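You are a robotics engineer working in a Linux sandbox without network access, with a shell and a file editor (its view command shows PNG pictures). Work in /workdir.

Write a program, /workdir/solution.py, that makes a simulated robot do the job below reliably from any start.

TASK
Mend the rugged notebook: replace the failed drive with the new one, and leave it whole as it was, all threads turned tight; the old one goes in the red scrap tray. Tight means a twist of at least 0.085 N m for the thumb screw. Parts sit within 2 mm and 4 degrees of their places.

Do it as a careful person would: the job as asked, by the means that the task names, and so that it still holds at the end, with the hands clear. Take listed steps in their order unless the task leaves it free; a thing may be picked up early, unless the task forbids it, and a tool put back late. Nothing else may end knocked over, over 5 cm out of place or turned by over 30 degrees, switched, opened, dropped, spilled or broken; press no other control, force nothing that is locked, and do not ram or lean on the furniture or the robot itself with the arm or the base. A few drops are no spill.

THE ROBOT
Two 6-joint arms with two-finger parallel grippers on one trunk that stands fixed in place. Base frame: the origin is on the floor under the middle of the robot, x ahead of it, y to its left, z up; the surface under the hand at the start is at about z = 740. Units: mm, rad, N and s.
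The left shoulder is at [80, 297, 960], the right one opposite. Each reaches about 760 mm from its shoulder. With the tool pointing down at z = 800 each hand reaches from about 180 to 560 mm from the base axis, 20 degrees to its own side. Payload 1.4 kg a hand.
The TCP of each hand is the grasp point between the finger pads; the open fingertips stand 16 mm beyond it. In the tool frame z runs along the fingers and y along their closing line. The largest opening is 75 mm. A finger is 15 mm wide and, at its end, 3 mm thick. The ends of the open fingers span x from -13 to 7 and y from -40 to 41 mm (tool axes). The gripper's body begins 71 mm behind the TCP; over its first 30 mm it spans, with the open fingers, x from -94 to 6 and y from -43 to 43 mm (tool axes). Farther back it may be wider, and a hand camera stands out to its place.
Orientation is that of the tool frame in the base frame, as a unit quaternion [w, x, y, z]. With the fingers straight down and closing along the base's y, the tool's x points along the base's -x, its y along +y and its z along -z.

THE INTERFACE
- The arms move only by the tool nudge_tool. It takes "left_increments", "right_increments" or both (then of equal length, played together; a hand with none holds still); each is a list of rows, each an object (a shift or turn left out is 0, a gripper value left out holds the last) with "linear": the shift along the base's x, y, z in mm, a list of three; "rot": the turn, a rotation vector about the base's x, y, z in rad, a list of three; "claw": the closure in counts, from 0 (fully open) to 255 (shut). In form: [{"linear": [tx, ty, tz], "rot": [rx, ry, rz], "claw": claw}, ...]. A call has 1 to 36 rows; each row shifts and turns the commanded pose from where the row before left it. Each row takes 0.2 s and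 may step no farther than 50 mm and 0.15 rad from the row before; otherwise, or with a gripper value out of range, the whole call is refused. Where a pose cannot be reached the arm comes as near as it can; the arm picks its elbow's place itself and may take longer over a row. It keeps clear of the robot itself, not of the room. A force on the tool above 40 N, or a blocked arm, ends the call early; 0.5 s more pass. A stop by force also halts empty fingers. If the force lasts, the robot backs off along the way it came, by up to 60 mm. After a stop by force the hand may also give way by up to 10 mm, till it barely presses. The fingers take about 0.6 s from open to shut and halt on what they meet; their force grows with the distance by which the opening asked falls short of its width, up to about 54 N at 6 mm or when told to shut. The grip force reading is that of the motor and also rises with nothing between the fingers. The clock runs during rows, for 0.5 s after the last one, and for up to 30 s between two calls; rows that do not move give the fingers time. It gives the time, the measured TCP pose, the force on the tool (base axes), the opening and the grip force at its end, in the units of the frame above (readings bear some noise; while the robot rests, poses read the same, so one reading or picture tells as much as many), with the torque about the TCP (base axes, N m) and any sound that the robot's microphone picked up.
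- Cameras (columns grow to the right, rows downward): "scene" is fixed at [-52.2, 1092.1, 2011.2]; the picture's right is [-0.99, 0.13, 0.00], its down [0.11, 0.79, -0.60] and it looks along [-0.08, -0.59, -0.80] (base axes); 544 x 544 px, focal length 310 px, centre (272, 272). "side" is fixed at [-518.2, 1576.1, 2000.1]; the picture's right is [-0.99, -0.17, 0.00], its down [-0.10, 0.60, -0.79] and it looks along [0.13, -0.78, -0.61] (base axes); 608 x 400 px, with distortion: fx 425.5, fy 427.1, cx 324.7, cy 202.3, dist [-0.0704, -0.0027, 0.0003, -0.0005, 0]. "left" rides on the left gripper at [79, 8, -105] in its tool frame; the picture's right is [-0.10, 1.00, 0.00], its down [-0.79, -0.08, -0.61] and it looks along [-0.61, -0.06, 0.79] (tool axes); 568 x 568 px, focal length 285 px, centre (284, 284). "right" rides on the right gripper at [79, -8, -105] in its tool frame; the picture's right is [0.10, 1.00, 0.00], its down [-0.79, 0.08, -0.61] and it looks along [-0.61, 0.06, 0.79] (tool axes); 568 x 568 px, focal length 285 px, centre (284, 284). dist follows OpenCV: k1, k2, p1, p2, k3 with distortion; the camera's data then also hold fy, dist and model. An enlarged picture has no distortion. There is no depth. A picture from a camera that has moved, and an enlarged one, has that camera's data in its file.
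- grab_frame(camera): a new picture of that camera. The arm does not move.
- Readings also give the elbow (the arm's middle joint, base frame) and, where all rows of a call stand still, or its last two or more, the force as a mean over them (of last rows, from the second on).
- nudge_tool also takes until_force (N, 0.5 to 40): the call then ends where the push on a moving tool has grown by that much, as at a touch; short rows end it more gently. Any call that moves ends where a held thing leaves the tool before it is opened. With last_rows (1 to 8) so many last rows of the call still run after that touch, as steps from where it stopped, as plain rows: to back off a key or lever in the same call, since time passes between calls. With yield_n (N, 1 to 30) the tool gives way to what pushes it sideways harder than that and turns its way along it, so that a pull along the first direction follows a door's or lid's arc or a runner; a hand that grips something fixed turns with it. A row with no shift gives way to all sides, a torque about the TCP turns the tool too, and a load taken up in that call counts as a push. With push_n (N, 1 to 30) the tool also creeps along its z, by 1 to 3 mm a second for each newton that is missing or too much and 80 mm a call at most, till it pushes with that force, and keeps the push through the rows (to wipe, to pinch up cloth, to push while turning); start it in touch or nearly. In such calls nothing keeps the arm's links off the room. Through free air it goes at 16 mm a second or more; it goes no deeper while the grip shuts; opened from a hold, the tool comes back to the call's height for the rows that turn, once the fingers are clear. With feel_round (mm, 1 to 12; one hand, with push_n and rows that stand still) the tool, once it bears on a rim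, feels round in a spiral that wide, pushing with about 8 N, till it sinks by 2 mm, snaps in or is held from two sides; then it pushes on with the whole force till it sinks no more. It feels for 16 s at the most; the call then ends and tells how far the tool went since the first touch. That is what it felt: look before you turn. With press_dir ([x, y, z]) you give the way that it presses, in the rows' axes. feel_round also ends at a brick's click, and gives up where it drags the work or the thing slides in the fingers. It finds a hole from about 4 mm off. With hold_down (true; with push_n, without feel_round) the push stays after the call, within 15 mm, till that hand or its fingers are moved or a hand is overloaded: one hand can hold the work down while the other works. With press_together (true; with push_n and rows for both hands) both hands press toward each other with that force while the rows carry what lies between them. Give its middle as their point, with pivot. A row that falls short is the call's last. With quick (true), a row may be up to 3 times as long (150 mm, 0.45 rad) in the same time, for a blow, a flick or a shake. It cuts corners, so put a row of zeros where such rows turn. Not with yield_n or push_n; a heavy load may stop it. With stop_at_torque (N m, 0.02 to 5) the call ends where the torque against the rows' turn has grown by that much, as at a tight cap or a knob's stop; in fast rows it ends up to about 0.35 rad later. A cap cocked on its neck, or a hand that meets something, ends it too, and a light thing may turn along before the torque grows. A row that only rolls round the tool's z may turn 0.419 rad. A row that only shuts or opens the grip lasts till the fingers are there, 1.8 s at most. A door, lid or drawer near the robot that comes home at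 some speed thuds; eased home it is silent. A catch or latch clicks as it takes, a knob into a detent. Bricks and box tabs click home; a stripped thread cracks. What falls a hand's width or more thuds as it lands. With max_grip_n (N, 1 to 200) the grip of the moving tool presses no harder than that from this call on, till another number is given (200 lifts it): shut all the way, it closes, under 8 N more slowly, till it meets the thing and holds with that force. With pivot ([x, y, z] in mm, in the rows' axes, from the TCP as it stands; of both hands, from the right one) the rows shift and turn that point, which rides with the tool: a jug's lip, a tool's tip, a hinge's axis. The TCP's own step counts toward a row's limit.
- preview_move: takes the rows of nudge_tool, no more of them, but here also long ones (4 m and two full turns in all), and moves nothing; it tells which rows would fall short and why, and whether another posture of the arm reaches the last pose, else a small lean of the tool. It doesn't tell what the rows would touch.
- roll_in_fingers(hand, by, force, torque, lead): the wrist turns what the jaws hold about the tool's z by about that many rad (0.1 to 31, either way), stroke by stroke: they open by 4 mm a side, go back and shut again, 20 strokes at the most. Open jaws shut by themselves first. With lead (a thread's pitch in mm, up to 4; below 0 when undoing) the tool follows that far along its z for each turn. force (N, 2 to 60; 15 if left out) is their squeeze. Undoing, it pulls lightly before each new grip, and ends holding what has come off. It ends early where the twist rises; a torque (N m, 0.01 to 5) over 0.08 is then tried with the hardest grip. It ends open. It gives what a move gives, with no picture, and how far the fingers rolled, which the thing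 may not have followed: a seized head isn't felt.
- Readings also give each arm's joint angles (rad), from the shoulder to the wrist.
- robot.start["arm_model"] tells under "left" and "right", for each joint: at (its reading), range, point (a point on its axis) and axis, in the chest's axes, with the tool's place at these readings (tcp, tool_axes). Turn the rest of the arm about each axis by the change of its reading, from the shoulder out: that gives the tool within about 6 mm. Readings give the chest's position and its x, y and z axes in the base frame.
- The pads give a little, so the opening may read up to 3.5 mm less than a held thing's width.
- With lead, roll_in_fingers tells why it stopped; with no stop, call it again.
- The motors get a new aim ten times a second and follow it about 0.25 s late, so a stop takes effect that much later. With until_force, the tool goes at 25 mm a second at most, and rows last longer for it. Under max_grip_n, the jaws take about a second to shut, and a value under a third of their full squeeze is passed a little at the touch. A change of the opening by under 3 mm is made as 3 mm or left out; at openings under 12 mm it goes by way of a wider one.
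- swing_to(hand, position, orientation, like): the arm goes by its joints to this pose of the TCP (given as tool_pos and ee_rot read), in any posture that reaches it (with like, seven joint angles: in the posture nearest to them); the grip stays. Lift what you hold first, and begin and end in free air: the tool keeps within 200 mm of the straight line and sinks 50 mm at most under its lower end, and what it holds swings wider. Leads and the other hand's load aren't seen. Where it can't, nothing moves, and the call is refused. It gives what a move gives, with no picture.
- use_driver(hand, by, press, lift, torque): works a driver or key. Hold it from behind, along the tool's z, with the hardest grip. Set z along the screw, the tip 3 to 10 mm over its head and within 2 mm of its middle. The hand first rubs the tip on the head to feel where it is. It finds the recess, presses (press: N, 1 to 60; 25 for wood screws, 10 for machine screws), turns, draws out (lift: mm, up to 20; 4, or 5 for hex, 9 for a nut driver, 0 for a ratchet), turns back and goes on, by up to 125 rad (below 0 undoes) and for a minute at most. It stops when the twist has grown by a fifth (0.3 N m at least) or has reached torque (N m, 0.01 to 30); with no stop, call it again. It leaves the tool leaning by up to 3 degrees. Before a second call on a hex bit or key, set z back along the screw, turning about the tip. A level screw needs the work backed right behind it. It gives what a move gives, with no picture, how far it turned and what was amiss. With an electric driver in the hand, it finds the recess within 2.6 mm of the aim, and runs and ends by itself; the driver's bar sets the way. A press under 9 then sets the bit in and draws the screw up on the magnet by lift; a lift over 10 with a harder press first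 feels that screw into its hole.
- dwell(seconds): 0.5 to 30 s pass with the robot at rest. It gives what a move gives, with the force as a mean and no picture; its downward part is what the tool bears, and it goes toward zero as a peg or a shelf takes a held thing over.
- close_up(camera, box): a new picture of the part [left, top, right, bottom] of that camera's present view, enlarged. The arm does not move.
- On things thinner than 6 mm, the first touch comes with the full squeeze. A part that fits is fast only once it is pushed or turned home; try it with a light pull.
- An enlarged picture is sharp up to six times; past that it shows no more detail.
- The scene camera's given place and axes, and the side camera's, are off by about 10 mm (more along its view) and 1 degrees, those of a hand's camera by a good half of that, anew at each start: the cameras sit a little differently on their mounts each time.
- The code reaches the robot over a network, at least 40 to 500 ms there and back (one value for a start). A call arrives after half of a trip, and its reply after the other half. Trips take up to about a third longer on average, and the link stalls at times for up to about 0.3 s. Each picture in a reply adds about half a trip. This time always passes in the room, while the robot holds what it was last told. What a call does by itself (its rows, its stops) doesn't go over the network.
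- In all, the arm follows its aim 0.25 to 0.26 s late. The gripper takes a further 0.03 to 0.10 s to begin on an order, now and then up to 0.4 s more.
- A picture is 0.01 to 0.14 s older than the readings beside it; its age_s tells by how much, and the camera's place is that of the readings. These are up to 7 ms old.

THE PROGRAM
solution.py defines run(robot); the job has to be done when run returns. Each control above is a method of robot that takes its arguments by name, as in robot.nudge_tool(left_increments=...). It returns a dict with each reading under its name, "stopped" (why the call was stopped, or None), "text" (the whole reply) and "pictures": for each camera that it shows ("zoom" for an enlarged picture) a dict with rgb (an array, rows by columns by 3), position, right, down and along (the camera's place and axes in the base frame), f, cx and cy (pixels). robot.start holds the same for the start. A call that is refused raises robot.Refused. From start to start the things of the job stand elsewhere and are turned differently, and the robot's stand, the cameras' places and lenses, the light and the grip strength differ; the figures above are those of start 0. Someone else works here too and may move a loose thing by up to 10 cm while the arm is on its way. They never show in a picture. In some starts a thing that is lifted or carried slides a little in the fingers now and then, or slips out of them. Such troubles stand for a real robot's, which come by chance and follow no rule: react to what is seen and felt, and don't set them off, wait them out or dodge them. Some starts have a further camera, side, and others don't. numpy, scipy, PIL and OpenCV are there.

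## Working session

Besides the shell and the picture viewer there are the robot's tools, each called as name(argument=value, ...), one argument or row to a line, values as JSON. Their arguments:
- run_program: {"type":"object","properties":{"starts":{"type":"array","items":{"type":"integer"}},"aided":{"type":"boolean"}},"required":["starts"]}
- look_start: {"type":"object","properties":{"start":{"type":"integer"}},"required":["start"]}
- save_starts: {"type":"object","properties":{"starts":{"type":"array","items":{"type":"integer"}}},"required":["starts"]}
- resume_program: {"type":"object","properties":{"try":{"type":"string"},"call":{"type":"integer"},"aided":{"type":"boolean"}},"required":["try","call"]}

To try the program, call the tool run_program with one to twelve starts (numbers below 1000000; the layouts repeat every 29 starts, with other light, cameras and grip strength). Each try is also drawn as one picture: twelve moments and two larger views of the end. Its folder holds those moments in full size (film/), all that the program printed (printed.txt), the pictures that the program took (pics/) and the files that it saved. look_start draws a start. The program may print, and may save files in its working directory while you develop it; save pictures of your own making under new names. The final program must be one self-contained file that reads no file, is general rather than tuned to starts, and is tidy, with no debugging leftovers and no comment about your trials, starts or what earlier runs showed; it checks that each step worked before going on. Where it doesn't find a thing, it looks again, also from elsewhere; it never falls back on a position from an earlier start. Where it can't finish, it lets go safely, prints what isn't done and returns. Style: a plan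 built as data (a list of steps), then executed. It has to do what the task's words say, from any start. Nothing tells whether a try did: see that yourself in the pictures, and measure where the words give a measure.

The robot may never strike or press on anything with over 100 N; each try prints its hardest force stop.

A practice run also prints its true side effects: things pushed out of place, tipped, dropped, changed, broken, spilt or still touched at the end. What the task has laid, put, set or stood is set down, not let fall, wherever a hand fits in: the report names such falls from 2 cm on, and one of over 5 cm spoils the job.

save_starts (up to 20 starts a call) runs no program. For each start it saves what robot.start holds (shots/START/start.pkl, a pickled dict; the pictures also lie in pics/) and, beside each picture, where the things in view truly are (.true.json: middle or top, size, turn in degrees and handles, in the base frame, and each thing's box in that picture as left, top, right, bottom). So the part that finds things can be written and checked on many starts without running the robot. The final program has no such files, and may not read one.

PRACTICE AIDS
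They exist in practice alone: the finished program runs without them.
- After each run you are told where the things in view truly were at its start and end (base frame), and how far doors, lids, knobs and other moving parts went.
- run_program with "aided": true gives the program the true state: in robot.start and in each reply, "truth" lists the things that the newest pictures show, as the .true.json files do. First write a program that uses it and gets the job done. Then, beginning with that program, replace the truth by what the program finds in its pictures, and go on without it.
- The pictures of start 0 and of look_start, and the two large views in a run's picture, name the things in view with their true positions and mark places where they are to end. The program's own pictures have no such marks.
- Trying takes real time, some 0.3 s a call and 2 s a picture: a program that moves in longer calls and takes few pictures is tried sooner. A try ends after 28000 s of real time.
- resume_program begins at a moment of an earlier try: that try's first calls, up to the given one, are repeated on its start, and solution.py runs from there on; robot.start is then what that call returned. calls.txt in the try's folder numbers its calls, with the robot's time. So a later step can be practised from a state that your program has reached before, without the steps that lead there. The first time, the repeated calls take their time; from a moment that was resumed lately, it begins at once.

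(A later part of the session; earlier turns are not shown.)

```bash
cd /workdir && cat src/job.py
```

```text
# ---------------------------------------------------------------- the skills

QUARTER = np.pi / 2
PITCH, THREAD = 0.7, 5.0        # of a thumb screw: mm a turn, and how far it runs in at most
LOOSE, HEAD = 4.2, 12.8         # how high it stands when it is free, and its width in the jaws
LIGHT, FIRM = 22, 200           # squeezes, N
TIGHT = 0.085 + 0.07            # N m: the twist that is asked for, and the wrist's friction
SWIVELS = (0, 0.3, -0.3, 0.6, -0.6)
DRIVE_GRIPS = (0, 0, 10.8), [(-QUARTER, 5.2), (QUARTER, 5.2), (0, 22), (np.pi, 22)]
GRIPS = {   # the spot that the fingertips reach down to; for each way of taking the thing, the hand's yaw and the width
    "battery": ((0, 0, 19.8), [(-QUARTER, 51.6), (QUARTER, 51.6)]),
    "cover": ((0, 0, 4.8), [(-QUARTER, 11.6), (QUARTER, 11.6), (0, 63.2), (np.pi, 63.2)]),
    "caddy": ((0, -39.4, 13.2), [(0, 5), (np.pi, 5)]),
    "old drive": DRIVE_GRIPS, "new drive": DRIVE_GRIPS,
    **dict.fromkeys(HOLES, ((0, 0, 1), [(yaw, HEAD) for yaw in SWIVELS]))}
UPRIGHT, SLANTED = (0.25, 0.35, 0.45, 0.0), (0.55, 0.65, 0.72, 0.8, 0.87, -0.2)      # tilts of the hand
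ENTRY = {   # how far over its seat a part first meets it, and how far over it the part may rest till it is pressed home
    "battery": (18.5, 8), "cover": (5.5, 2.5), "caddy": (10, 2.5), "new drive": (6.5, 3)}
SINK = {"block": 8, "notebook": 3.8}    # how far a loose screw sinks into a hole
FEELERS = ((0, 0), (0, 0), (1.2, 0), (-1.2, 0), (0, 1), (0, -1), (2.4, 0), (-2.4, 0))     # ahead of the hand, and aside
CLIPPED = ("battery", "old drive", "new drive")
RIM = (-52, -131, 46)       # where the other hand holds the notebook down
LEFT_AREA, RIGHT_AREA = (-60, 200), (-140, -220)    # beside the notebook: where parts wait, where they change hands
SAFE = BENCH + 75
ATTEMPTS = 5


class Unseen(Trouble):
    """A picture doesn't show a thing where it should be."""

    def __init__(self, part, hand):
        super().__init__(f"I don't see the {part.name} where it should be")
        self.part, self.hand = part, hand


class Grip(NamedTuple):
    """A way to hold a thing."""
    hand: Hand
    at: np.ndarray      # the tool's pose on the thing
    width: float
    upright: bool
    flaw: float         # how much less safely it holds than the best way
    ease: float = 0.5   # the reach that the arm has to spare

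    @property
    def cost(self):
        return self.flaw - self.ease


def pinching(spot, yaw, tilt):
    """The tool pose whose fingertips reach down to a spot and close on what stands on it."""
    T = pointing((0, 0, 0), yaw, tilt)
    T[:3, 3] = np.array(spot) - [*apply(T, (0.5, 0, 12.5))[:2], apply(T, [(6, 0, 16), (-6, 0, 16)])[:, 2].min()]
    return T


class Job(World):

    # -- getting about

    def fly(self, hand, T, opening=None):
        """Goes to pose T over everything that stands on the bench."""
        part = self.held(hand)
        low = apply(part.at, part.corners) if part else np.array([(0, 0, 20)])
        ends = [raised(end, max(SAFE - apply(end, low)[:, 2].min(), 0)) for end in (hand.pose, T)]
        stops = [stop for stop, before in zip([*ends, T], [hand.pose, *ends]) if norm(gap(stop, before) * [1, 1, 1, 99, 99, 99]) > 2]
        hand.travel(*stops, speed=110 if part else 170, opening=opening)

    def retire(self, hand):
        """Takes a hand out of the other's way."""
        T = pointing((310, 420 * hand.side, 980), 0, 0.2)
        if norm(gap(T, hand.pose)[:3]) > 30:
            self.fly(hand, T)

    def hover(self, hand, place, height=240, yaw=0.0, tilt=0.05):
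        """Brings a hand high over a place on the bench, or as near to that as it can, leaning toward the place."""
        T = pointing((max(place[0] - 30, 260), place[1], BENCH + height), yaw, tilt)
        bearing = hand.bearing(T)
        nearer = [placed(*place[:2], BENCH, bearing) @ pointing((-30 - 300 * lean, 0, height), 0, lean) for lean in (0.2, 0.35, 0.5, 0.7)]
        self.retire(hand.other)
        self.fly(hand, next(filter(hand.ease, [T, *nearer]), nearer[-1]))

    def see(self, hand, *needed):
        for part in self.look(hand, *needed):
            raise Unseen(part, hand)

    def align(self, hand, part, aim, within, **where):
        """Looks and corrects in turn till the tool is at the pose that aim() gives."""
        for _ in range(4):
            before = aim()
            self.see(hand, part)
            was = hand.links
            miss = hand.settle(aim(), within, **where)
            note("  align", miss, gap(aim(), hand.pose) * DEG)
            if np.abs(hand.links - was).max() < 0.01 and norm(gap(aim(), before)[:3]) < 1:
                return

    # -- finding

    def calibrate(self, hand):
        """Finds how the camera truly sits on the gripper, from the fingertips before the wall."""
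        for height, tilt in ((1080, 1.15), (1120, 1.25), (1150, 1.05)):
            hand.travel(pointing((380, 300 * hand.side, height), 0, tilt), speed=200)
            rays, tips = [], []
            for opening in (25, OPEN):
                hand.drive([], opening=opening, still=3)
                view = View(self.robot.close_up(camera=hand.name, box=[150, 130, 430, 410])["pictures"]["zoom"])
                rays += [view.rays(pixel)[:2] for pixel in fingertips(view)]
                tips += [(6, side * (hand.opening / 2 + 1.57), 15.5) for side in (-1, 1)]

            def misses(step):
                at = apply(inv(moved(hand.mount, step)), tips)
                return np.r_[1400 * (at[:, :2] / at[:, 2:] - rays).ravel(), step[:3] / 6, step[3:] / 0.01]

            fit = least_squares(misses, np.zeros(6)) if len(rays) == len(tips) else None
            note("calibrate", fit and fit.cost, fit and fit.x * DEG)
            if fit and fit.cost < 20:
                hand.mount = moved(hand.mount, fit.x)
                return
        raise Trouble(f"I don't see the {hand.name} fingertips")

    def find(self, part, hand, place, within=300, levels=(BENCH,), poses=()):
        """Looks for a thing round a place, from one side after the other."""
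        for offset in ((0, 0), (70, 0), (0, 110), (0, -110), (-70, 0), (120, 100), (120, -100)):
            self.hover(hand, np.add(place[:2], offset))
            if self.spot(part, hand, place, within, levels, poses):
                return
        raise Trouble(f"I don't find the {part.name}")

    def survey(self):
        for hand in self.hands:
            self.calibrate(hand)
        self.notebook.at = pose()
        for name in SEATS.keys() - {"new drive"}:
            self.seat(self.parts[name], Site(self.notebook, SEATS[name]))
        self.find(self.notebook, self.left, (410, 190))
        for hand, place, *how in ((self.left, (20, 0, 0), 160, 0, 0.2), (self.left, (30, 20, 0), 120, -QUARTER, 0.25),
                                  (self.right, (-70, -130, 0), 190, 0.7, 0.3), (self.right, (-10, -120, 0), 110, 0.7, 0.7)):
            self.hover(hand, apply(self.notebook.at, place), *how)
            self.see(hand, self.notebook)

    def sites(self, hand, area, part, yaws):
        """Free places on the bench for a thing, the nearest to an area first."""
        middle, bare, found = apply(self.notebook.at, (*area, 0)), 0, {}
        for ahead, aside in ((0, 160), (110, 110), (0, 50)):
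            self.hover(hand, middle + (ahead, aside * hand.side, 0))
            points, seen = self.bare(hand, self.view(hand))
            bare = bare | seen
        if part.base is self.bench:
            bare[part.covers(points, 10)] = 1
        for yaw in yaws:
            outline = apply(placed(0, 0, 0, yaw), part.corners + 10 * np.sign(part.corners))[:, :2] / CELL + 40
            free = cv2.erode(bare, cv2.fillConvexPoly(np.zeros((81, 81), np.uint8), cv2.convexHull(np.int32(outline.round())), 1))
            for at in points[free > 0][np.argsort(cv2.distanceTransform(free, cv2.DIST_L2, 3)[free > 0])]:
                found[yaw, at[0] // 30, at[1] // 30] = placed(*at[:2], 0, yaw + yaw_of(self.notebook.at))
        note("sites", len(found))
        return [Site(self.bench, T) for T in sorted(found.values(), key=lambda T: norm(T[:2, 3] - middle[:2]))[:100]]

    # -- taking

    def ease(self, grip, site):
        """How easily a hand comes down to a grip at a site; 0 if it can't, or not clear of the things round it."""
        T, things = site.pose @ grip.at, (part for part in self.parts.values() if part.base or part is self.bench)
        return 0 if any(part.nears(apply(T, HULL)) for part in things) else grip.hand.ease(T, 65)

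    def grips(self, part, site, among=None):
        """The grips that suit a thing at a site, the best first. The notebook is for the left hand, upright at its clips."""
        spot, ways = GRIPS[part.name]
        if among is None:
            among = [Grip(hand, pinching(spot, yaw, tilt), width, tilt in UPRIGHT,
                          1.6 * (tilt - UPRIGHT[0]) ** 2 + 0.5 * (width != ways[0][1]))
                     for hand, (yaw, width), tilt in product(self.hands, ways, UPRIGHT + SLANTED)]
        if site.base is self.notebook:
            among = [grip for grip in among if grip.hand is self.left and (grip.upright or part.name not in CLIPPED)]
        among = (grip._replace(ease=min(grip.ease, self.ease(grip, site))) for grip in among)
        return sorted((grip for grip in among if grip.ease), key=lambda grip: grip.cost)

    def route(self, part, sites):
        """Of the first few sites to which a hand can take a thing, the easiest, and the grip; None if there is none."""
        among = self.grips(part, part.site)
        routes = islice(((site, grip) for site in sites for grip in self.grips(part, site, among)[:1]), 4)
        return min(routes, key=lambda route: round(route[1].cost, 1), default=None)

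    def stop(self, part, sites):
        """The site on the bench at which a thing is best gripped anew on its way to one of these sites."""
        legs = self.grips(part, part.site), next(filter(None, (self.grips(part, site) for site in sites)), [])
        stops = self.sites(self.right, RIGHT_AREA, part, np.arange(-1.5, 1.6, 0.5))
        return sorted(stops, key=lambda stop: sum(min((grip.cost for grip in self.grips(part, stop, leg)), default=9)
                                                  for leg in legs) + norm(stop.at - stops[0].at) / 400)[:1]

    def sockets(self, base, T):
        """The sites for a screw at pose T on a thing: turned so that it faces the left arm, or more and more aside."""
        facing = self.left.bearing(base.at @ T) - yaw_of(base.at @ T)
        return [Site(base, T @ placed(0, 0, 0, facing + yaw)) for yaw in SWIVELS]

    def grasp(self, part, hand, grip, width):
        self.retire(hand.other)
        self.fly(hand, raised(part.at @ grip, 60), OPEN)
        self.see(hand, part)
        hand.travel(raised(part.at @ grip, 20), speed=70)
        self.align(hand, part, lambda: raised(part.at @ grip, 18), 1.0)
        hand.press(part.at @ grip, 0 if part.name in HOLES else 1, 25, width + 12)
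        hand.arrive(part.at @ grip, 2.5)
        note("  at grip", gap(hand.pose, part.at @ grip) * DEG, hand.force)
        if part.name in HOLES:
            self.look(hand, part.base)
        hand.jaws(0, LIGHT if part.name in HOLES else FIRM)
        note("  shut", hand.opening, gap(hand.pose, part.at @ grip) * DEG)
        require(-3.5 < hand.opening - width < 1.5, f"the fingers have missed the {part.name}")
        self.attach(part, hand)
        hand.heard = ""
        if part.hidden:
            self.define(part, pose(gap(part.at, inv(grip))[:3] * [1, 0, 1]) @ inv(grip), 0, np.zeros(6), hand)
            note("  in hand", gap(part.at, inv(grip))[:3])
        else:
            self.look(hand)

    def lift(self, part):
        """Lifts a thing that should be free; one that is still held isn't forced."""
        hand, start = part.hand, part.hand.pose
        if part.origin.base is self.notebook:
            hand.drive(hand.line(raised(start, 16), 20), 0, still=2)
            note("  lifted", gap(hand.pose, start) * DEG, hand.force)
            if hand.pose[2, 3] < start[2, 3] + 4:
                hand.press(start, 0)
                self.release(part, part.origin)
                if part.name in HOLES:
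                    self.undo(part.name)
                raise Trouble(f"the {part.name} doesn't come up")
        hand.drive(hand.line(raised(start, 35), 30), 0, still=1)
        hand.expect_load(2)

    def pull(self, part):
        """Pulls a clipped part straight up, while the other hand holds the notebook down."""
        hand, other = part.hand, part.hand.other
        hold = pinching(RIM, other.bearing(self.notebook.at @ pose(RIM)) - yaw_of(self.notebook.at) - 0.1, 0.85)
        other.jaws(0)
        self.fly(other, self.notebook.at @ moved(hold, (-30, -35, 40)))
        self.look(other, self.notebook)
        other.travel(raised(self.notebook.at @ hold, 12), raised(self.notebook.at @ hold, 7), speed=60)
        other.settle(raised(self.notebook.at @ hold, 5), 2.5)
        other.press(self.notebook.at @ hold, 20)
        note("  holding", gap(other.pose, self.notebook.at @ hold) * DEG, other.force)
        start = hand.pose
        try:
            hand.drive(hand.line(raised(start, 65), 25), 0, still=2)
            note("  pulled", gap(hand.pose, start) * DEG, hand.force)
            if hand.pose[2, 3] < start[2, 3] + 40:
                hand.press(start, 0)
                raise Trouble(f"the {part.name} doesn't come out")
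        finally:
            other.press(self.notebook.at @ hold, 0, start=20)
            other.travel(raised(self.notebook.at @ hold, 12), self.notebook.at @ moved(hold, (-30, -35, 40)), speed=80)
            self.retire(other)
            self.loosen(self.notebook, 1)
        hand.expect_load(2)

    # -- putting

    def holding(self, part, site, height=0):
        """The tool's pose with a held thing so high over a site."""
        return raised(site.pose, height) @ inv(part.at)

    def release(self, part, site):
        hand = part.hand
        self.rest(part, site.base, apply(site.at, part.corners)[:, 2].min())
        self.withdraw(hand)

    def withdraw(self, hand):
        hand.jaws(hand.opening + 13)
        hand.expect_load(0)
        hand.drive(hand.line(raised(hand.pose, 25), 50), still=1)
        hand.travel(raised(hand.pose, 25), opening=OPEN)

    def put(self, part, site):
        """Sets a held thing down."""
        hand = part.hand
        self.fly(hand, self.holding(part, site, 45))
        self.see(hand, part, *({site.base} - {self.bench}))
        hand.travel(self.holding(part, site, 25), speed=50)
        self.look(hand)
        hand.settle(self.holding(part, site, 22), 2, point=part.at[:3, 3])
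        hand.press(self.holding(part, site), 2, 25)
        note("  put", gap(hand.pose, self.holding(part, site)) * DEG, hand.force)
        require(gap(hand.pose, self.holding(part, site))[2] < 6, f"the {part.name} doesn't come down to its place")
        self.release(part, site)
< truncated lines 287-295 >
        """How far a held part, which may have nudged what it goes into, has still to go down."""
        self.loosen(seat.base, 1 if part.name in HOLES else 0.2)
        self.look(part.hand)
        return self.offset(part, seat)[1]

    def around(self, part, seat, height):
        """The sites, so high over a seat, at which a held part is tried one after the other."""
        aside = (seat.at @ inv(part.at))[:3, 1] * [1, 1, 0]
        return [Site(seat.base, moved(seat.at, a * np.cross(aside, (0, 0, 1)) + b * aside + (0, 0, height))) for a, b in FEELERS]

    def lower(self, part, seat):
        """Lowers a held part into its seat."""
        hand, (entry, proud) = part.hand, ENTRY[part.name]
        self.fly(hand, self.holding(part, seat, entry + 25))
        self.see(hand, seat.base, part)
        for site in self.around(part, seat, 0):
            hand.travel(self.holding(part, site, entry + 4), speed=40)
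            self.align(hand, part, lambda: self.holding(part, site, entry + 3), 0.7,
                       span=np.abs(part.corners).max(), point=part.at[:3, 3])
            hand.press(self.holding(part, site, entry - 4), 1, 15)
            if self.depth(part, seat) < entry - 1.5:
                hand.press(self.holding(part, site), 3, 15)
                if self.depth(part, seat) < proud:
                    return
        raise Trouble(f"the {part.name} doesn't go into its seat")

    def probe(self, screw, site, depth):
        """Lets a held screw down onto a site, and so much deeper if it can; tells how far it still had to go."""
        hand, point, end = screw.hand, screw.at[:3, 3], Site(site.base, raised(site.at, -depth))
        way = hand.sweep(point) / hand.sweep(point)[2]
        hand.travel(moved(self.holding(screw, site), 6 * way), speed=40)
        self.align(hand, site.base, lambda: moved(self.holding(screw, site), 5 * way), 0.5, span=7, point=point, way=way)
        hand.dip(gap(screw.pose, site.pose)[2] + 2, point)
        hand.press(self.holding(screw, end), 3, 15)
        return self.depth(screw, end)

    def plant(self, screw, seat):
        """Sticks a held screw into a hole. A touch beside that first tells how far it stands out of the fingers."""
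        hand, entry = screw.hand, SINK[seat.base.name]
        self.fly(hand, self.holding(screw, seat, entry + 25))
        self.see(hand, seat.base)
        height = self.probe(screw, Site(seat.base, moved(seat.at, (0, -7, entry))), 0)
        require(abs(height) < 6, f"the {screw.name} doesn't stand upright in the fingers")
        screw.at = inv(hand.pose) @ raised(screw.pose, -height)
        for site in self.around(screw, seat, entry):
            if self.probe(screw, site, entry) < entry / 2:
                return
        raise Trouble(f"the {screw.name} doesn't go into its hole")

    def click(self, part, seat):
        """Presses a clip-in part till it is heard to snap home, or else withstands a light pull."""
        hand = part.hand
        for force in (16, 24, 31):
            hand.press(self.holding(part, seat), force)
            note("  pressed", force, gap(hand.pose, self.holding(part, seat)) * DEG, hand.force, hand.heard)
            hand.press(self.holding(part, seat), 0, start=force)
            if "snap" in hand.heard:
                return
        start = hand.pose
        hand.drive(hand.line(raised(start, 8), 20), 0, still=2)
        note("  tried", gap(hand.pose, start) * DEG, hand.force)
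        require(hand.pose[2, 3] < start[2, 3] + 3, f"the {part.name} doesn't snap home")
        hand.press(start, 0)

    def insert(self, part, seat):
        hand = part.hand
        if "snap" not in hand.heard:
            (self.plant if part.name in HOLES else self.lower)(part, seat)
            if part.name in CLIPPED:
                self.click(part, seat)
        self.release(part, seat)
        self.loosen(seat.base, 0.5)
        self.see(hand, part)
        beside, over = self.offset(part, seat)
        require(beside < (2 if seat.base is self.notebook else 3.5) and over < 2, f"the {part.name} doesn't sit in its place")

    def carry(self, part, sites):
        """Takes a thing to the first of these sites that suits; goes on with one that is on its way already."""
        if part.hand is None:
            route = self.route(part, sites)
            require(route, f"I find no way for the {part.name}")
            part.goal, grip = route
            note("route", part.name, grip.hand.name, grip.width, np.arccos(-grip.at[2, 2]), grip.ease, part.goal.base.name, part.goal.at[:3, 3], yaw_of(part.goal.at))
            clipped = part.name in CLIPPED and self.seated(part, 10)
            self.grasp(part, grip.hand, grip.at, grip.width)
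            (self.pull if clipped else self.lift)(part)
        (self.insert if part.goal.base.name in SINK else self.put)(part, part.goal)

    def seated(self, part, within):
        """Whether a part lies this near to its seat in the notebook."""
        return part.base is self.notebook and norm(gap(part.at, self.notebook.at @ SEATS[part.name])[:3]) < within

    def deliver(self, part, sites):
        """Takes a thing to one of these sites; where that can't be done in one go, by way of a stop on the bench."""
        if part.goal.base is self.bench if part.hand else not self.route(part, sites):
            self.carry(part, [] if part.hand else self.stop(part, sites))
        self.carry(part, sites)

    # -- screws

    def stroke(self, hand, seat):
        """The tilt, and the yaws from and to, with which the hand turns a screw farthest in one stroke."""
        bearing, best = hand.bearing(seat) - yaw_of(seat), (0,)
        for tilt in (0.25, 0.35, 0.45, 0.55, 0.65, 0.72):
            ends = []
            for way in SIDES:
                yaws = bearing + way * np.arange(0, 1.55, 0.1)
                ends += list(takewhile(lambda yaw: hand.ease(seat @ pinching((0, 0, 20), yaw, tilt)) > 0.12, yaws))[-1:]
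            if ends:
                best = max(best, (ends[0] - ends[1] - 1.5 * tilt, tilt, ends[1], ends[0]))
        require(best[0] > 0, "a screw is out of reach")
        return best[1:]

    def work(self, screw, way):
        """Turns a thumb screw, stroke by stroke: out till it is free (way 1), or in till it is tight (way -1)."""
        hand = self.left
        self.retire(self.right)
        tilt, *ends = self.stroke(hand, self.notebook.at @ SEATS[screw.name])
        begin, end = ends[::way]
        note("stroke", tilt, begin, end)

        def grip(yaw, height):
            return self.notebook.at @ SEATS[screw.name] @ pinching((0, 0, 1 + height), yaw, tilt)

        def arc(first, last, height, pace, hop=0):
            shares = np.linspace(0, 1, int(abs(last - first) / pace) + 2)[1:]
            return hand.track(grip(first + (last - first) * s, height + hop * abs(np.sin(np.pi * s)) ** 0.5) for s in shares)

        def inspect(first, *others):
            halfway = self.sockets(self.notebook, raised(SEATS[screw.name], THREAD / 2))[0]
            self.seat(screw, halfway, (0.7, 0.7, 3, 0.05, 0.05, 0.01))
            hand.travel(grip(first, 24), opening=50)
            for last, yaw in zip((first, *others), others):
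                self.see(hand, self.notebook)
                hand.drive(arc(last, yaw, 24, 0.28), still=3, quick=True)
            self.see(hand, screw)
            note("  screw", gap(screw.at, self.notebook.at @ SEATS[screw.name]) * DEG, truths())
            return (inv(self.notebook.at @ SEATS[screw.name]) @ screw.at)[2, 3]

        def turn(height, squeeze, share=1.0):
            quick, last = bool(0.3 < height < THREAD - 1.2), begin + share * (end - begin)
            hand.arrive(grip(begin, height), 2.8)
            hand.drive(arc(begin, last, height, 0.28 if quick else 0.14), 2.5, 0, still=1, max_grip_n=squeeze, quick=quick)
            width, twist = hand.opening, hand.torque[2]
            note("  turn" if way > 0 else "  screwed", height, squeeze, width, twist, gap(hand.pose, grip(last, height))[:3])
            require(abs(width - HEAD) < 2, f"the fingers have missed the {screw.name}")
            hand.relax()
            hand.drive(arc(last, begin, height, 0.28, 3), opening=26, still=1, quick=True)
            note("     back", gap(hand.pose, grip(begin, height))[:3])
            return twist

        self.fly(hand, grip(end, 24))
        height = np.clip(inspect(end, (begin + end) / 2, begin) * (1 if way > 0 else 1.4), 0, THREAD)
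        strokes = int(((THREAD - height if way > 0 else height) / PITCH + 0.3) * 2 * np.pi / abs(end - begin)) + 1
        hand.settle(grip(begin, 20), 1.2)
        hand.drive(hand.line(grip(begin, height), 30), opening=26, still=1)
        if way > 0:
            turn(height, FIRM, 0.6)
        for _ in range(strokes):
            height = np.clip(height + (end - begin) / 2 / np.pi * PITCH, 0, THREAD)
            turn(height, LIGHT)
        if way < 0:
            hard = (share for share in (0.6, 0.7, 0.8) * 4 if turn(0, FIRM, share) > TIGHT)
            require(next(hard, None) and next(hard, None), f"the {screw.name} doesn't get tight")
        hand.drive(hand.line(grip(begin, 24), 50), still=1)
        height = inspect(begin, end)
        require(height > THREAD / 2 if way > 0 else height < 1.5, f"the {screw.name} hasn't run its whole way")

    # -- the steps of the plan

    def undo(self, name):
        self.work(self.parts[name], 1)

    def tighten(self, name):
        screw = self.parts[name]
        if not self.seated(screw, THREAD + 3):
            self.deliver(screw, self.sockets(self.notebook, raised(SEATS[name], LOOSE)))
        self.work(screw, -1)

    def stow(self, name):
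        self.carry(self.parts[name], self.sockets(self.parts["block"], placed(0, HOLES[name], 16)))

    def remove(self, name):
        part = self.parts[name]
        self.carry(part, [] if part.hand else self.sites(self.left, LEFT_AREA, part, (QUARTER, 0)))

    def stack(self, name, other):
        spots = [placed(0, y, 3.6, yaw) for yaw in (-QUARTER, 0, QUARTER, np.pi) for y in (75, -75)]
        self.carry(self.parts[name], [Site(self.parts[other], T) for T in spots])

    def seek(self, name, place):
        self.find(self.parts[name], self.right, apply(self.notebook.at, (*place, 0)))

    def install(self, name):
        self.deliver(self.parts[name], [Site(self.notebook, SEATS[name])])

    def scrap(self, name):
        """Lays a thing in the tray: flat in its middle or, for want of reach, toward a corner and on its near edge first."""
        part, tray = self.parts[name], self.parts["tray"]
        spots = [placed(0, 0, 4, side) @ pose((x - 34, y, 0), (0, -tip, 0)) @ placed(34, 0, 0, yaw)
                 for x, y, tip in ((0, 0, 0), *((7 * tip - 11, -15, tip) for tip in (0, 0.2, 0.4, 0.48, 0.56)))
                 for side, yaw in product((0, np.pi), repeat=2)]
        if part.base is not tray:
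            self.deliver(part, [Site(tray, T) for T in spots])

    def finish(self):
        """Sets back what a hand still holds, and takes both hands clear."""
        for hand in sorted(self.hands, key=lambda hand: hand.pose[2, 3]):
            part = self.held(hand)
            if part:
                self.fly(hand, self.holding(part, part.origin, 25))
                hand.press(self.holding(part, part.origin), 2)
                self.release(part, part.origin)
            elif hand.pose[2, 3] < SAFE:
                self.withdraw(hand)
            self.retire(hand)

    # -- mishaps

    def recover(self, trouble):
        """Frees the hands, and looks for what has slipped out of them or isn't where it was."""
        for hand in self.hands:
            hand.drive([], still=2)
            part = self.held(hand)
            if part and hand.opening < 2:
                self.drop(part)
            elif part and norm(gap(hand.pose, self.holding(part, part.origin))[:3]) < 6:
                self.release(part, part.origin)
            elif not part and hand.pose[2, 3] < SAFE:
                self.withdraw(hand)
        if isinstance(trouble, Unseen):
            part, hand = trouble.part, trouble.hand
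            if part.hand:
                self.loosen(part, 6)
            elif part.base is not self.bench:
                self.find(part.base, hand, part.base.at[:3, 3], 150)
            if part.base is self.bench or part.base and part.name not in HOLES and self.look(hand, part):
                self.find(part, hand, part.at[:3, 3], 150, {BENCH, round(part.at[2, 3] / 3 - BENCH / 3) * 3 + BENCH})

    def drop(self, part):
        """Looks for a thing that has slipped out of the fingers, below where that happened."""
        hand, fell, origin = part.hand, part.pose, part.origin.pose
        if part.name in HOLES:
            self.seat(part, min(part.origin, part.goal, key=lambda site: norm(gap(site.pose, fell)[:3])))
            return self.withdraw(hand)
        self.suppose(part, placed(*fell[:2, 3], BENCH, yaw_of(fell)), hand, True)
        self.withdraw(hand)
        middle = (fell[:3, 3] + origin[:3, 3]) / 2
        self.find(part, hand, middle, norm(fell[:3, 3] - middle) + 80, (BENCH + 10, BENCH + 38), [raised(origin, 3)])

    def attempt(self, action, *arguments):
        """Does a step of the plan, anew after each mishap; tells whether it is done."""
        trouble = None
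        for _ in range(ATTEMPTS):
            try:
                if trouble:
                    self.recover(trouble)
                action(self, *arguments)
                return True
            except (Trouble, self.robot.Refused, np.linalg.LinAlgError) as mishap:
                print(mishap)
                mark(self, f"trouble{Spy.n}")
                trouble = mishap
        return False


PLAN = [
    ("find the notebook", Job.survey),
    ("find the screw block", Job.seek, "block", (-25, -265)),
    ("take out the battery", Job.remove, "battery"),
    ("undo the cover's left screw", Job.undo, "left screw"),
    ("put it in the block", Job.stow, "left screw"),
    ("undo the cover's right screw", Job.undo, "right screw"),
    ("put it in the block", Job.stow, "right screw"),
    ("take off the cover", Job.remove, "cover"),
    ("undo the caddy's screw", Job.undo, "inner screw"),
    ("put it in the block", Job.stow, "inner screw"),
    ("take off the caddy and lay it on the cover", Job.stack, "caddy", "cover"),
    ("find the new drive", Job.seek, "new drive", (-140, -280)),
    ("find the scrap tray", Job.seek, "tray", (60, -300)),
    ("put the failed drive in the tray", Job.scrap, "old drive"),
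    ("fit the new drive", Job.install, "new drive"),
    ("fit the caddy", Job.install, "caddy"),
    ("fit the caddy's screw and tighten it", Job.tighten, "inner screw"),
    ("fit the cover", Job.install, "cover"),
    ("fit the cover's left screw and tighten it", Job.tighten, "left screw"),
    ("fit the cover's right screw and tighten it", Job.tighten, "right screw"),
    ("fit the battery", Job.install, "battery"),
]
```

```bash
cd /workdir && sed -n 283,298p src/job.py && cat src/world.py
```

```text
        hand.press(self.holding(part, site), 2, 25)
        note("  put", gap(hand.pose, self.holding(part, site)) * DEG, hand.force)
        require(gap(hand.pose, self.holding(part, site))[2] < 6, f"the {part.name} doesn't come down to its place")
        self.release(part, site)
        self.see(hand, part)

    def offset(self, part, seat):
        """How far a part lies beside a seat, and how high over it its highest corner is."""
        T = inv(seat.pose) @ part.pose
        note("  offset", gap(T, pose()) * DEG, apply(T, part.corners)[:, 2].max())
        return norm(T[:2, 3]), apply(T, part.corners)[:, 2].max()

    def depth(self, part, seat):
        """How far a held part, which may have nudged what it goes into, has still to go down."""
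        self.loosen(seat.base, 1 if part.name in HOLES else 0.2)
        self.look(part.hand)
# ---------------------------------------------------------------- what is known of the hands and the things

FLAT = np.array([1, 1, 0, 0, 0, 1])
CELL = 4.0      # mm from point to point of the map of the bench
MET, WELL_MET = 0.45, 0.62      # the share of a thing's edges that a picture has to bear out, and that it should
SEATED = (0.8, 0.8, 0.3, 0.003, 0.003, 0.008)       # the spread of a part's pose in its seat
BASES = ("notebook", "tray", "block", "cover")


class Part:
    def __init__(self, name, boxes, slot):
        self.name, self.boxes, self.rows, self.slot = name, boxes, edge_points(boxes), slot
        self.at = None                          # its pose: in the tool's frame while a hand holds it
        self.hand, self.base = None, None       # what holds it, or what it rests on
        self.origin, self.goal = None, None     # the sites that it is being taken from and to
        self.body = boxes[boxes[:, 1] < 150] if name == "notebook" else boxes
        self.corners = np.array(list(product(*((self.body[:, k].min(), self.body[:, k + 1].max()) for k in (0, 2)), [0])))

    @property
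    def pose(self):
        return self.hand.pose @ self.at if self.hand else self.at

    @property
    def site(self):
        return Site(self.base, inv(self.base.at) @ self.at)

    @property
    def hidden(self):
        """The fingers leave too little of a screw to be seen."""
        return self.hand and self.name in HOLES

    def covers(self, points, margin=0):
        local = apply(inv(self.at), points)
        return ((local > self.corners[0] - margin) & (local < self.corners[-1] + margin))[..., :2].all(-1)

    def nears(self, points):
        """Whether any of these points is too low over it, or too near beside it."""
        local = apply(inv(self.at), points)[:, None]
        return ((local > self.boxes[:, 0:6:2] - [18, 18, 99]) & (local < self.boxes[:, 1:6:2] + [18, 18, 9])).all(-1).any()


class Site(NamedTuple):
    """A pose on a thing."""
    base: Part
    at: np.ndarray

    @property
    def pose(self):
        return self.base.at @ self.at


class World:
    """The hands' errors and the things' poses, with one joint doubt (covariance) that each picture narrows."""

    def __init__(self, robot):
        self.robot = robot
        self.hands = self.left, self.right = Hand(robot, "left"), Hand(robot, "right")
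        self.left.other, self.right.other = self.right, self.left
        count = len(ERROR_SPREAD)
        self.slots = {hand: slice(count * k, count * (k + 1)) for k, hand in enumerate(self.hands)}
        self.parts = {name: Part(name, boxes, slice(2 * count + 6 * k, 2 * count + 6 * k + 6))
                      for k, (name, boxes) in enumerate(SHAPES.items())}
        self.size = 2 * count + 6 * len(SHAPES)
        self.doubt = np.zeros((self.size, self.size))
        self.bench, self.notebook = self.parts["bench"], self.parts["notebook"]
        self.bench.at = placed(0, 0, BENCH)

    def held(self, hand):
        return next((part for part in self.parts.values() if part.hand is hand), None)

    def own(self, part):
        return np.eye(6, self.size, part.slot.start)

    def riding(self, hand, T):
        """How a frame at pose T in the tool's follows the errors."""
        return carried(T) @ hand.sway() @ np.eye(len(hand.error), self.size, self.slots[hand].start)

    def relative(self, part, hand):
        """A thing's pose in the tool's frame, and how that follows the errors."""
        if part.hand:
            return part.at, self.own(part)
        T = inv(hand.pose) @ part.at
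        return T, self.own(part) - self.riding(hand, T)

    def age(self):
        for hand, slot in self.slots.items():
            self.doubt[slot, slot] += np.diag(hand.wander)
            hand.wander = 0 * hand.wander

    def define(self, part, T, follows, spread, holder):
        """Gives a thing a new pose, whose error follows the others' and has a spread of its own."""
        self.age()
        change = np.eye(self.size)
        change[part.slot] = follows
        self.doubt = change @ self.doubt @ change.T
        self.doubt[part.slot, part.slot] += np.diag(np.square(spread))
        part.at, part.hand, part.base = (T, holder, None) if holder in self.hands else (T, None, holder)

    def seat(self, part, site, spread=SEATED):
        """Takes a thing to be at a site."""
        self.define(part, site.pose, carried(site.at) @ self.own(site.base), spread, site.base)

    def attach(self, part, hand):
        part.origin = part.site
        self.define(part, *self.relative(part, hand), (1.0, 1.0, 1.0, 0.015, 0.015, 0.015), hand)

    def rest(self, part, base, height):
        """A held thing now rests on another."""
        T = inv(base.at) @ part.pose
        T = placed(*T[:2, 3], height, yaw_of(T))
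        follows = np.where(FLAT[:, None], self.own(part) + self.riding(part.hand, part.at), carried(T) @ self.own(base))
        self.define(part, base.at @ T, follows, (1.5, 1.5, 0.3, 0.003, 0.003, 0.02), base)

    def suppose(self, part, T, hand, askew):
        """Puts a thing at pose T, as this hand's picture suggests: known beside the hand, not by itself."""
        base = next((other for other in map(self.parts.get, BASES) if other.base and other.covers(T[:3, 3])
                     and other is not part and T[2, 3] > other.at[2, 3] + 2), self.bench)
        follows = self.riding(hand, inv(hand.pose) @ T) * (1 if askew else FLAT[:, None])
        self.define(part, T, follows, (5, 5, 8, 0.12, 0.12, 0.06) if askew else (4, 4, 0.2, 0.002, 0.002, 0.05), base)

    def loosen(self, part, shift):
        """Allows for a thing, with all that rests on it, to have moved by about so many mm."""
        follows = np.zeros((self.size, 6))
        for other in self.parts.values():
            if other.at is not None and part in (other, other.base):
                follows[other.slot] = carried(inv(part.at) @ other.at)
        spread = shift * np.repeat([1, 1 / np.abs(part.corners).max()], 3) * (1 if part.hand else 0.1 + 0.9 * FLAT)
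        self.doubt = self.doubt + follows * spread ** 2 @ follows.T

    def shift(self, step):
        for hand, slot in self.slots.items():
            hand.error = hand.error + step[slot]
        for part in self.parts.values():
            if part.at is not None:
                part.at = stepped(part.at, step[part.slot])

    def snapshot(self):
        self.age()
        return (self.doubt.copy(), [hand.error for hand in self.hands],
                [(part.at, part.hand, part.base) for part in self.parts.values()])

    def restore(self, snapshot):
        self.doubt = snapshot[0].copy()
        for hand, error in zip(self.hands, snapshot[1]):
            hand.error = error
        for part, state in zip(self.parts.values(), snapshot[2]):
            part.at, part.hand, part.base = state

    # -- pictures

    def view(self, hand):
        view = View(self.robot.grab_frame(camera=hand.name)["pictures"][hand.name])
        for piece in gripper(hand.opening):
            view.hide(apply(inv(hand.mount), piece), 4)
        for piece in gripper(hand.other.opening):
            piece = apply(inv(hand.pose @ hand.mount) @ hand.other.pose, piece)
            if piece[:, 2].min() > 10:
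                view.hide(piece, 12)
        return view

    def outline(self, hand, view, without=()):
        """The edges that this hand's picture should show, thing by thing."""
        poses = {part: inv(hand.pose @ hand.mount) @ part.pose for part in self.parts.values() if part.at is not None}
        scene = [(part.boxes, T) for part, T in poses.items()]
        edges = {part: Edges(view, np.r_[part.rows, flanks(part.boxes, T)], T, scene) for part, T in poses.items()
                 if part not in without and part.hand is not hand.other and not part.hidden}
        return {part: these for part, these in edges.items() if len(these.points) >= 12}

    def fit(self, hand, view, without=()):
        """Fits hand and things to the picture; gives for each thing in view the share of its edges that are met."""
        self.age()
        total, unsure, camera = np.zeros(self.size), self.doubt, inv(hand.mount)
        outline = self.outline(hand, view, without)
        groups = {part: [(outline[other], inv(part.at) @ other.at) for other in outline if part in (other, other.base)]
                  for part in outline}
        for part in sorted(groups, key=lambda part: -sum(len(edges.points) for edges, _ in groups[part])):
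            T, follows = self.relative(part, hand)
            slopes = np.vstack([edges.slopes(camera @ T @ on) @ carried(on) for edges, on in groups[part]])
            doubt, knowledge = follows @ unsure @ follows.T, 10 * slopes.T @ slopes / len(slopes)
            if np.trace(knowledge @ doubt) > 40:
                gain = heed(unsure, follows, knowledge) @ knowledge
                step, unsure = gain @ search(view, groups[part], camera @ T, doubt), unsure - gain @ (follows @ unsure)
                self.shift(step)
                total += step
        for reaches in ((5, 4, 3), (2, 2)):
            outline = self.outline(hand, view, without)
            if not outline:
                return {}
            for reach in reaches:
                poses, follows = zip(*(self.relative(part, hand) for part in outline))
                misses, slopes = zip(*(edges.misses(camera @ T, reach) for edges, T in zip(outline.values(), poses)))
                found, follows = np.isfinite(np.concatenate(misses)), np.vstack(follows)
                miss, slope, step = np.concatenate(misses)[found], block_diag(*slopes)[found], np.zeros(self.size)
                for width in (reach, reach / 2, reach / 4):
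                    weighted = slope.T / (1 + ((miss - slope @ (follows @ step)) / max(width, 0.5)) ** 2) ** 2 / PIXEL_DOUBT ** 2
                    gain = heed(self.doubt, follows, weighted @ slope)
                    step = gain @ (weighted @ (miss + slope @ (follows @ total))) - total
                self.shift(step)
                total += step
        doubt = self.doubt - gain @ (weighted @ slope) @ (follows @ self.doubt)
        self.doubt = (doubt + doubt.T) / 2
        return {part: share_met(miss - slope @ own, slope, outline[part].weights)
                for part, miss, slope, own in zip(outline, misses, slopes, (follows @ step).reshape(-1, 6))}

    def look(self, hand, *needed):
        """Narrows the doubt by a new picture; gives those of the needed things that aren't where they should be."""
        view, held, wanted = self.view(hand), self.held(hand), {*needed, *(part.base for part in needed)}
        if held:
            self.loosen(held, 0.5)
            wanted |= {held, held.goal.base}
        before = self.snapshot()
        met = self.fit(hand, view)
        note("look", met)
        doubtful = [part for part in met if part in wanted and met[part] < WELL_MET]
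        if doubtful:
            fitted = self.snapshot()
            self.restore(before)
            hand.wander = (6 * ERROR_DRIFT) ** 2
            for part in doubtful:
                self.loosen(part, 3)
            loosened = self.snapshot()
            again = self.fit(hand, view)
            note("  loosened", again)
            if sum(max(again.get(part, 0), MET) - max(met[part], MET) for part in met if part in wanted) > 0.08:
                met, before = again, loosened
            else:
                self.restore(fitted)
        astray = [part for part in met if met[part] < MET]
        if astray:
            self.restore(before)
            met = self.fit(hand, view, astray)
            note("  without", met)
        seen = [thing for part in met if met[part] >= MET for thing in (part, part.base)]
        return [part for part in needed if part not in seen and not part.hidden]

    def spot(self, part, hand, place, within, levels, poses=()):
        """Looks for a thing near a place: level at one of these heights, or else askew; tells whether it is there."""
        view, before, best = self.view(hand), self.snapshot(), (MET + 0.15, None)
        riders = {other: inv(part.at) @ other.at for other in self.parts.values() if other.base is part}
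        sketch = np.vstack([part.body, *(shifted(other.boxes, T[:3, 3]) for other, T in riders.items())])
        guesses = [(1, T) for T in poses]
        for level in levels:
            guesses += match(view, hand.pose @ hand.mount, sketch, placed(*place[:2], level), within)
        for score, T in guesses:
            self.suppose(part, T, hand, len(levels) > 1)
            for other, on in riders.items():
                self.seat(other, Site(part, on))
            met = self.fit(hand, view)
            note("guess", part.name, score, T[:3, 3], yaw_of(T), met, gap(part.at, T) * DEG)
            best = max(best, (min(met.get(part, 0), 2 * score), self.snapshot()), key=lambda pair: pair[0])
            self.restore(before)
        self.restore(best[1] or before)
        return best[1] is not None

    def bare(self, hand, view):
        """A grid of points on the bench, square with the notebook, and which of them this picture shows as bare mat."""
        cells = np.arange(-600.0, 600.0, CELL)
        points = apply(self.notebook.at, np.dstack([*np.meshgrid(cells, cells), np.zeros((len(cells),) * 2)]))
        at = apply(inv(hand.pose @ hand.mount), points)
        colours = np.log(view.colours(view.pixels(at)) + 8)
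        bare = view.shows(view.pixels(at)) & (at[..., 2] > 20) & (colours[..., 2] - colours[..., 0] > 0.22)
        for part in self.parts.values():
            if part.base is not None:
                bare &= ~part.covers(points)
        return points, bare.astype(np.uint8)


def heed(doubt, follows, knowledge):
    """How all errors answer to evidence on a few quantities that follow them, given how much it tells of those."""
    shared = doubt @ follows.T
    return shared @ inv(np.eye(len(follows)) + knowledge @ follows @ shared)


def share_met(misses, slopes, weights):
    """The share of a thing's edge points that are met, among those that tell of the direction that fits worst."""
    met = np.abs(misses) < 0.9 + 0.25 * norm(slopes[:, :3], axis=1)
    slopes = slopes[:, :2] * weights[:, None] / (norm(slopes[:, :2], axis=1, keepdims=True) + 0.3)
    overall = 6 * np.average(met, weights=weights ** 2) * np.eye(2)
    shares = np.linalg.solve(slopes.T @ slopes + 6 * np.eye(2), slopes.T * met @ slopes + overall)
    return np.linalg.eigvals(shares).real.min()
```

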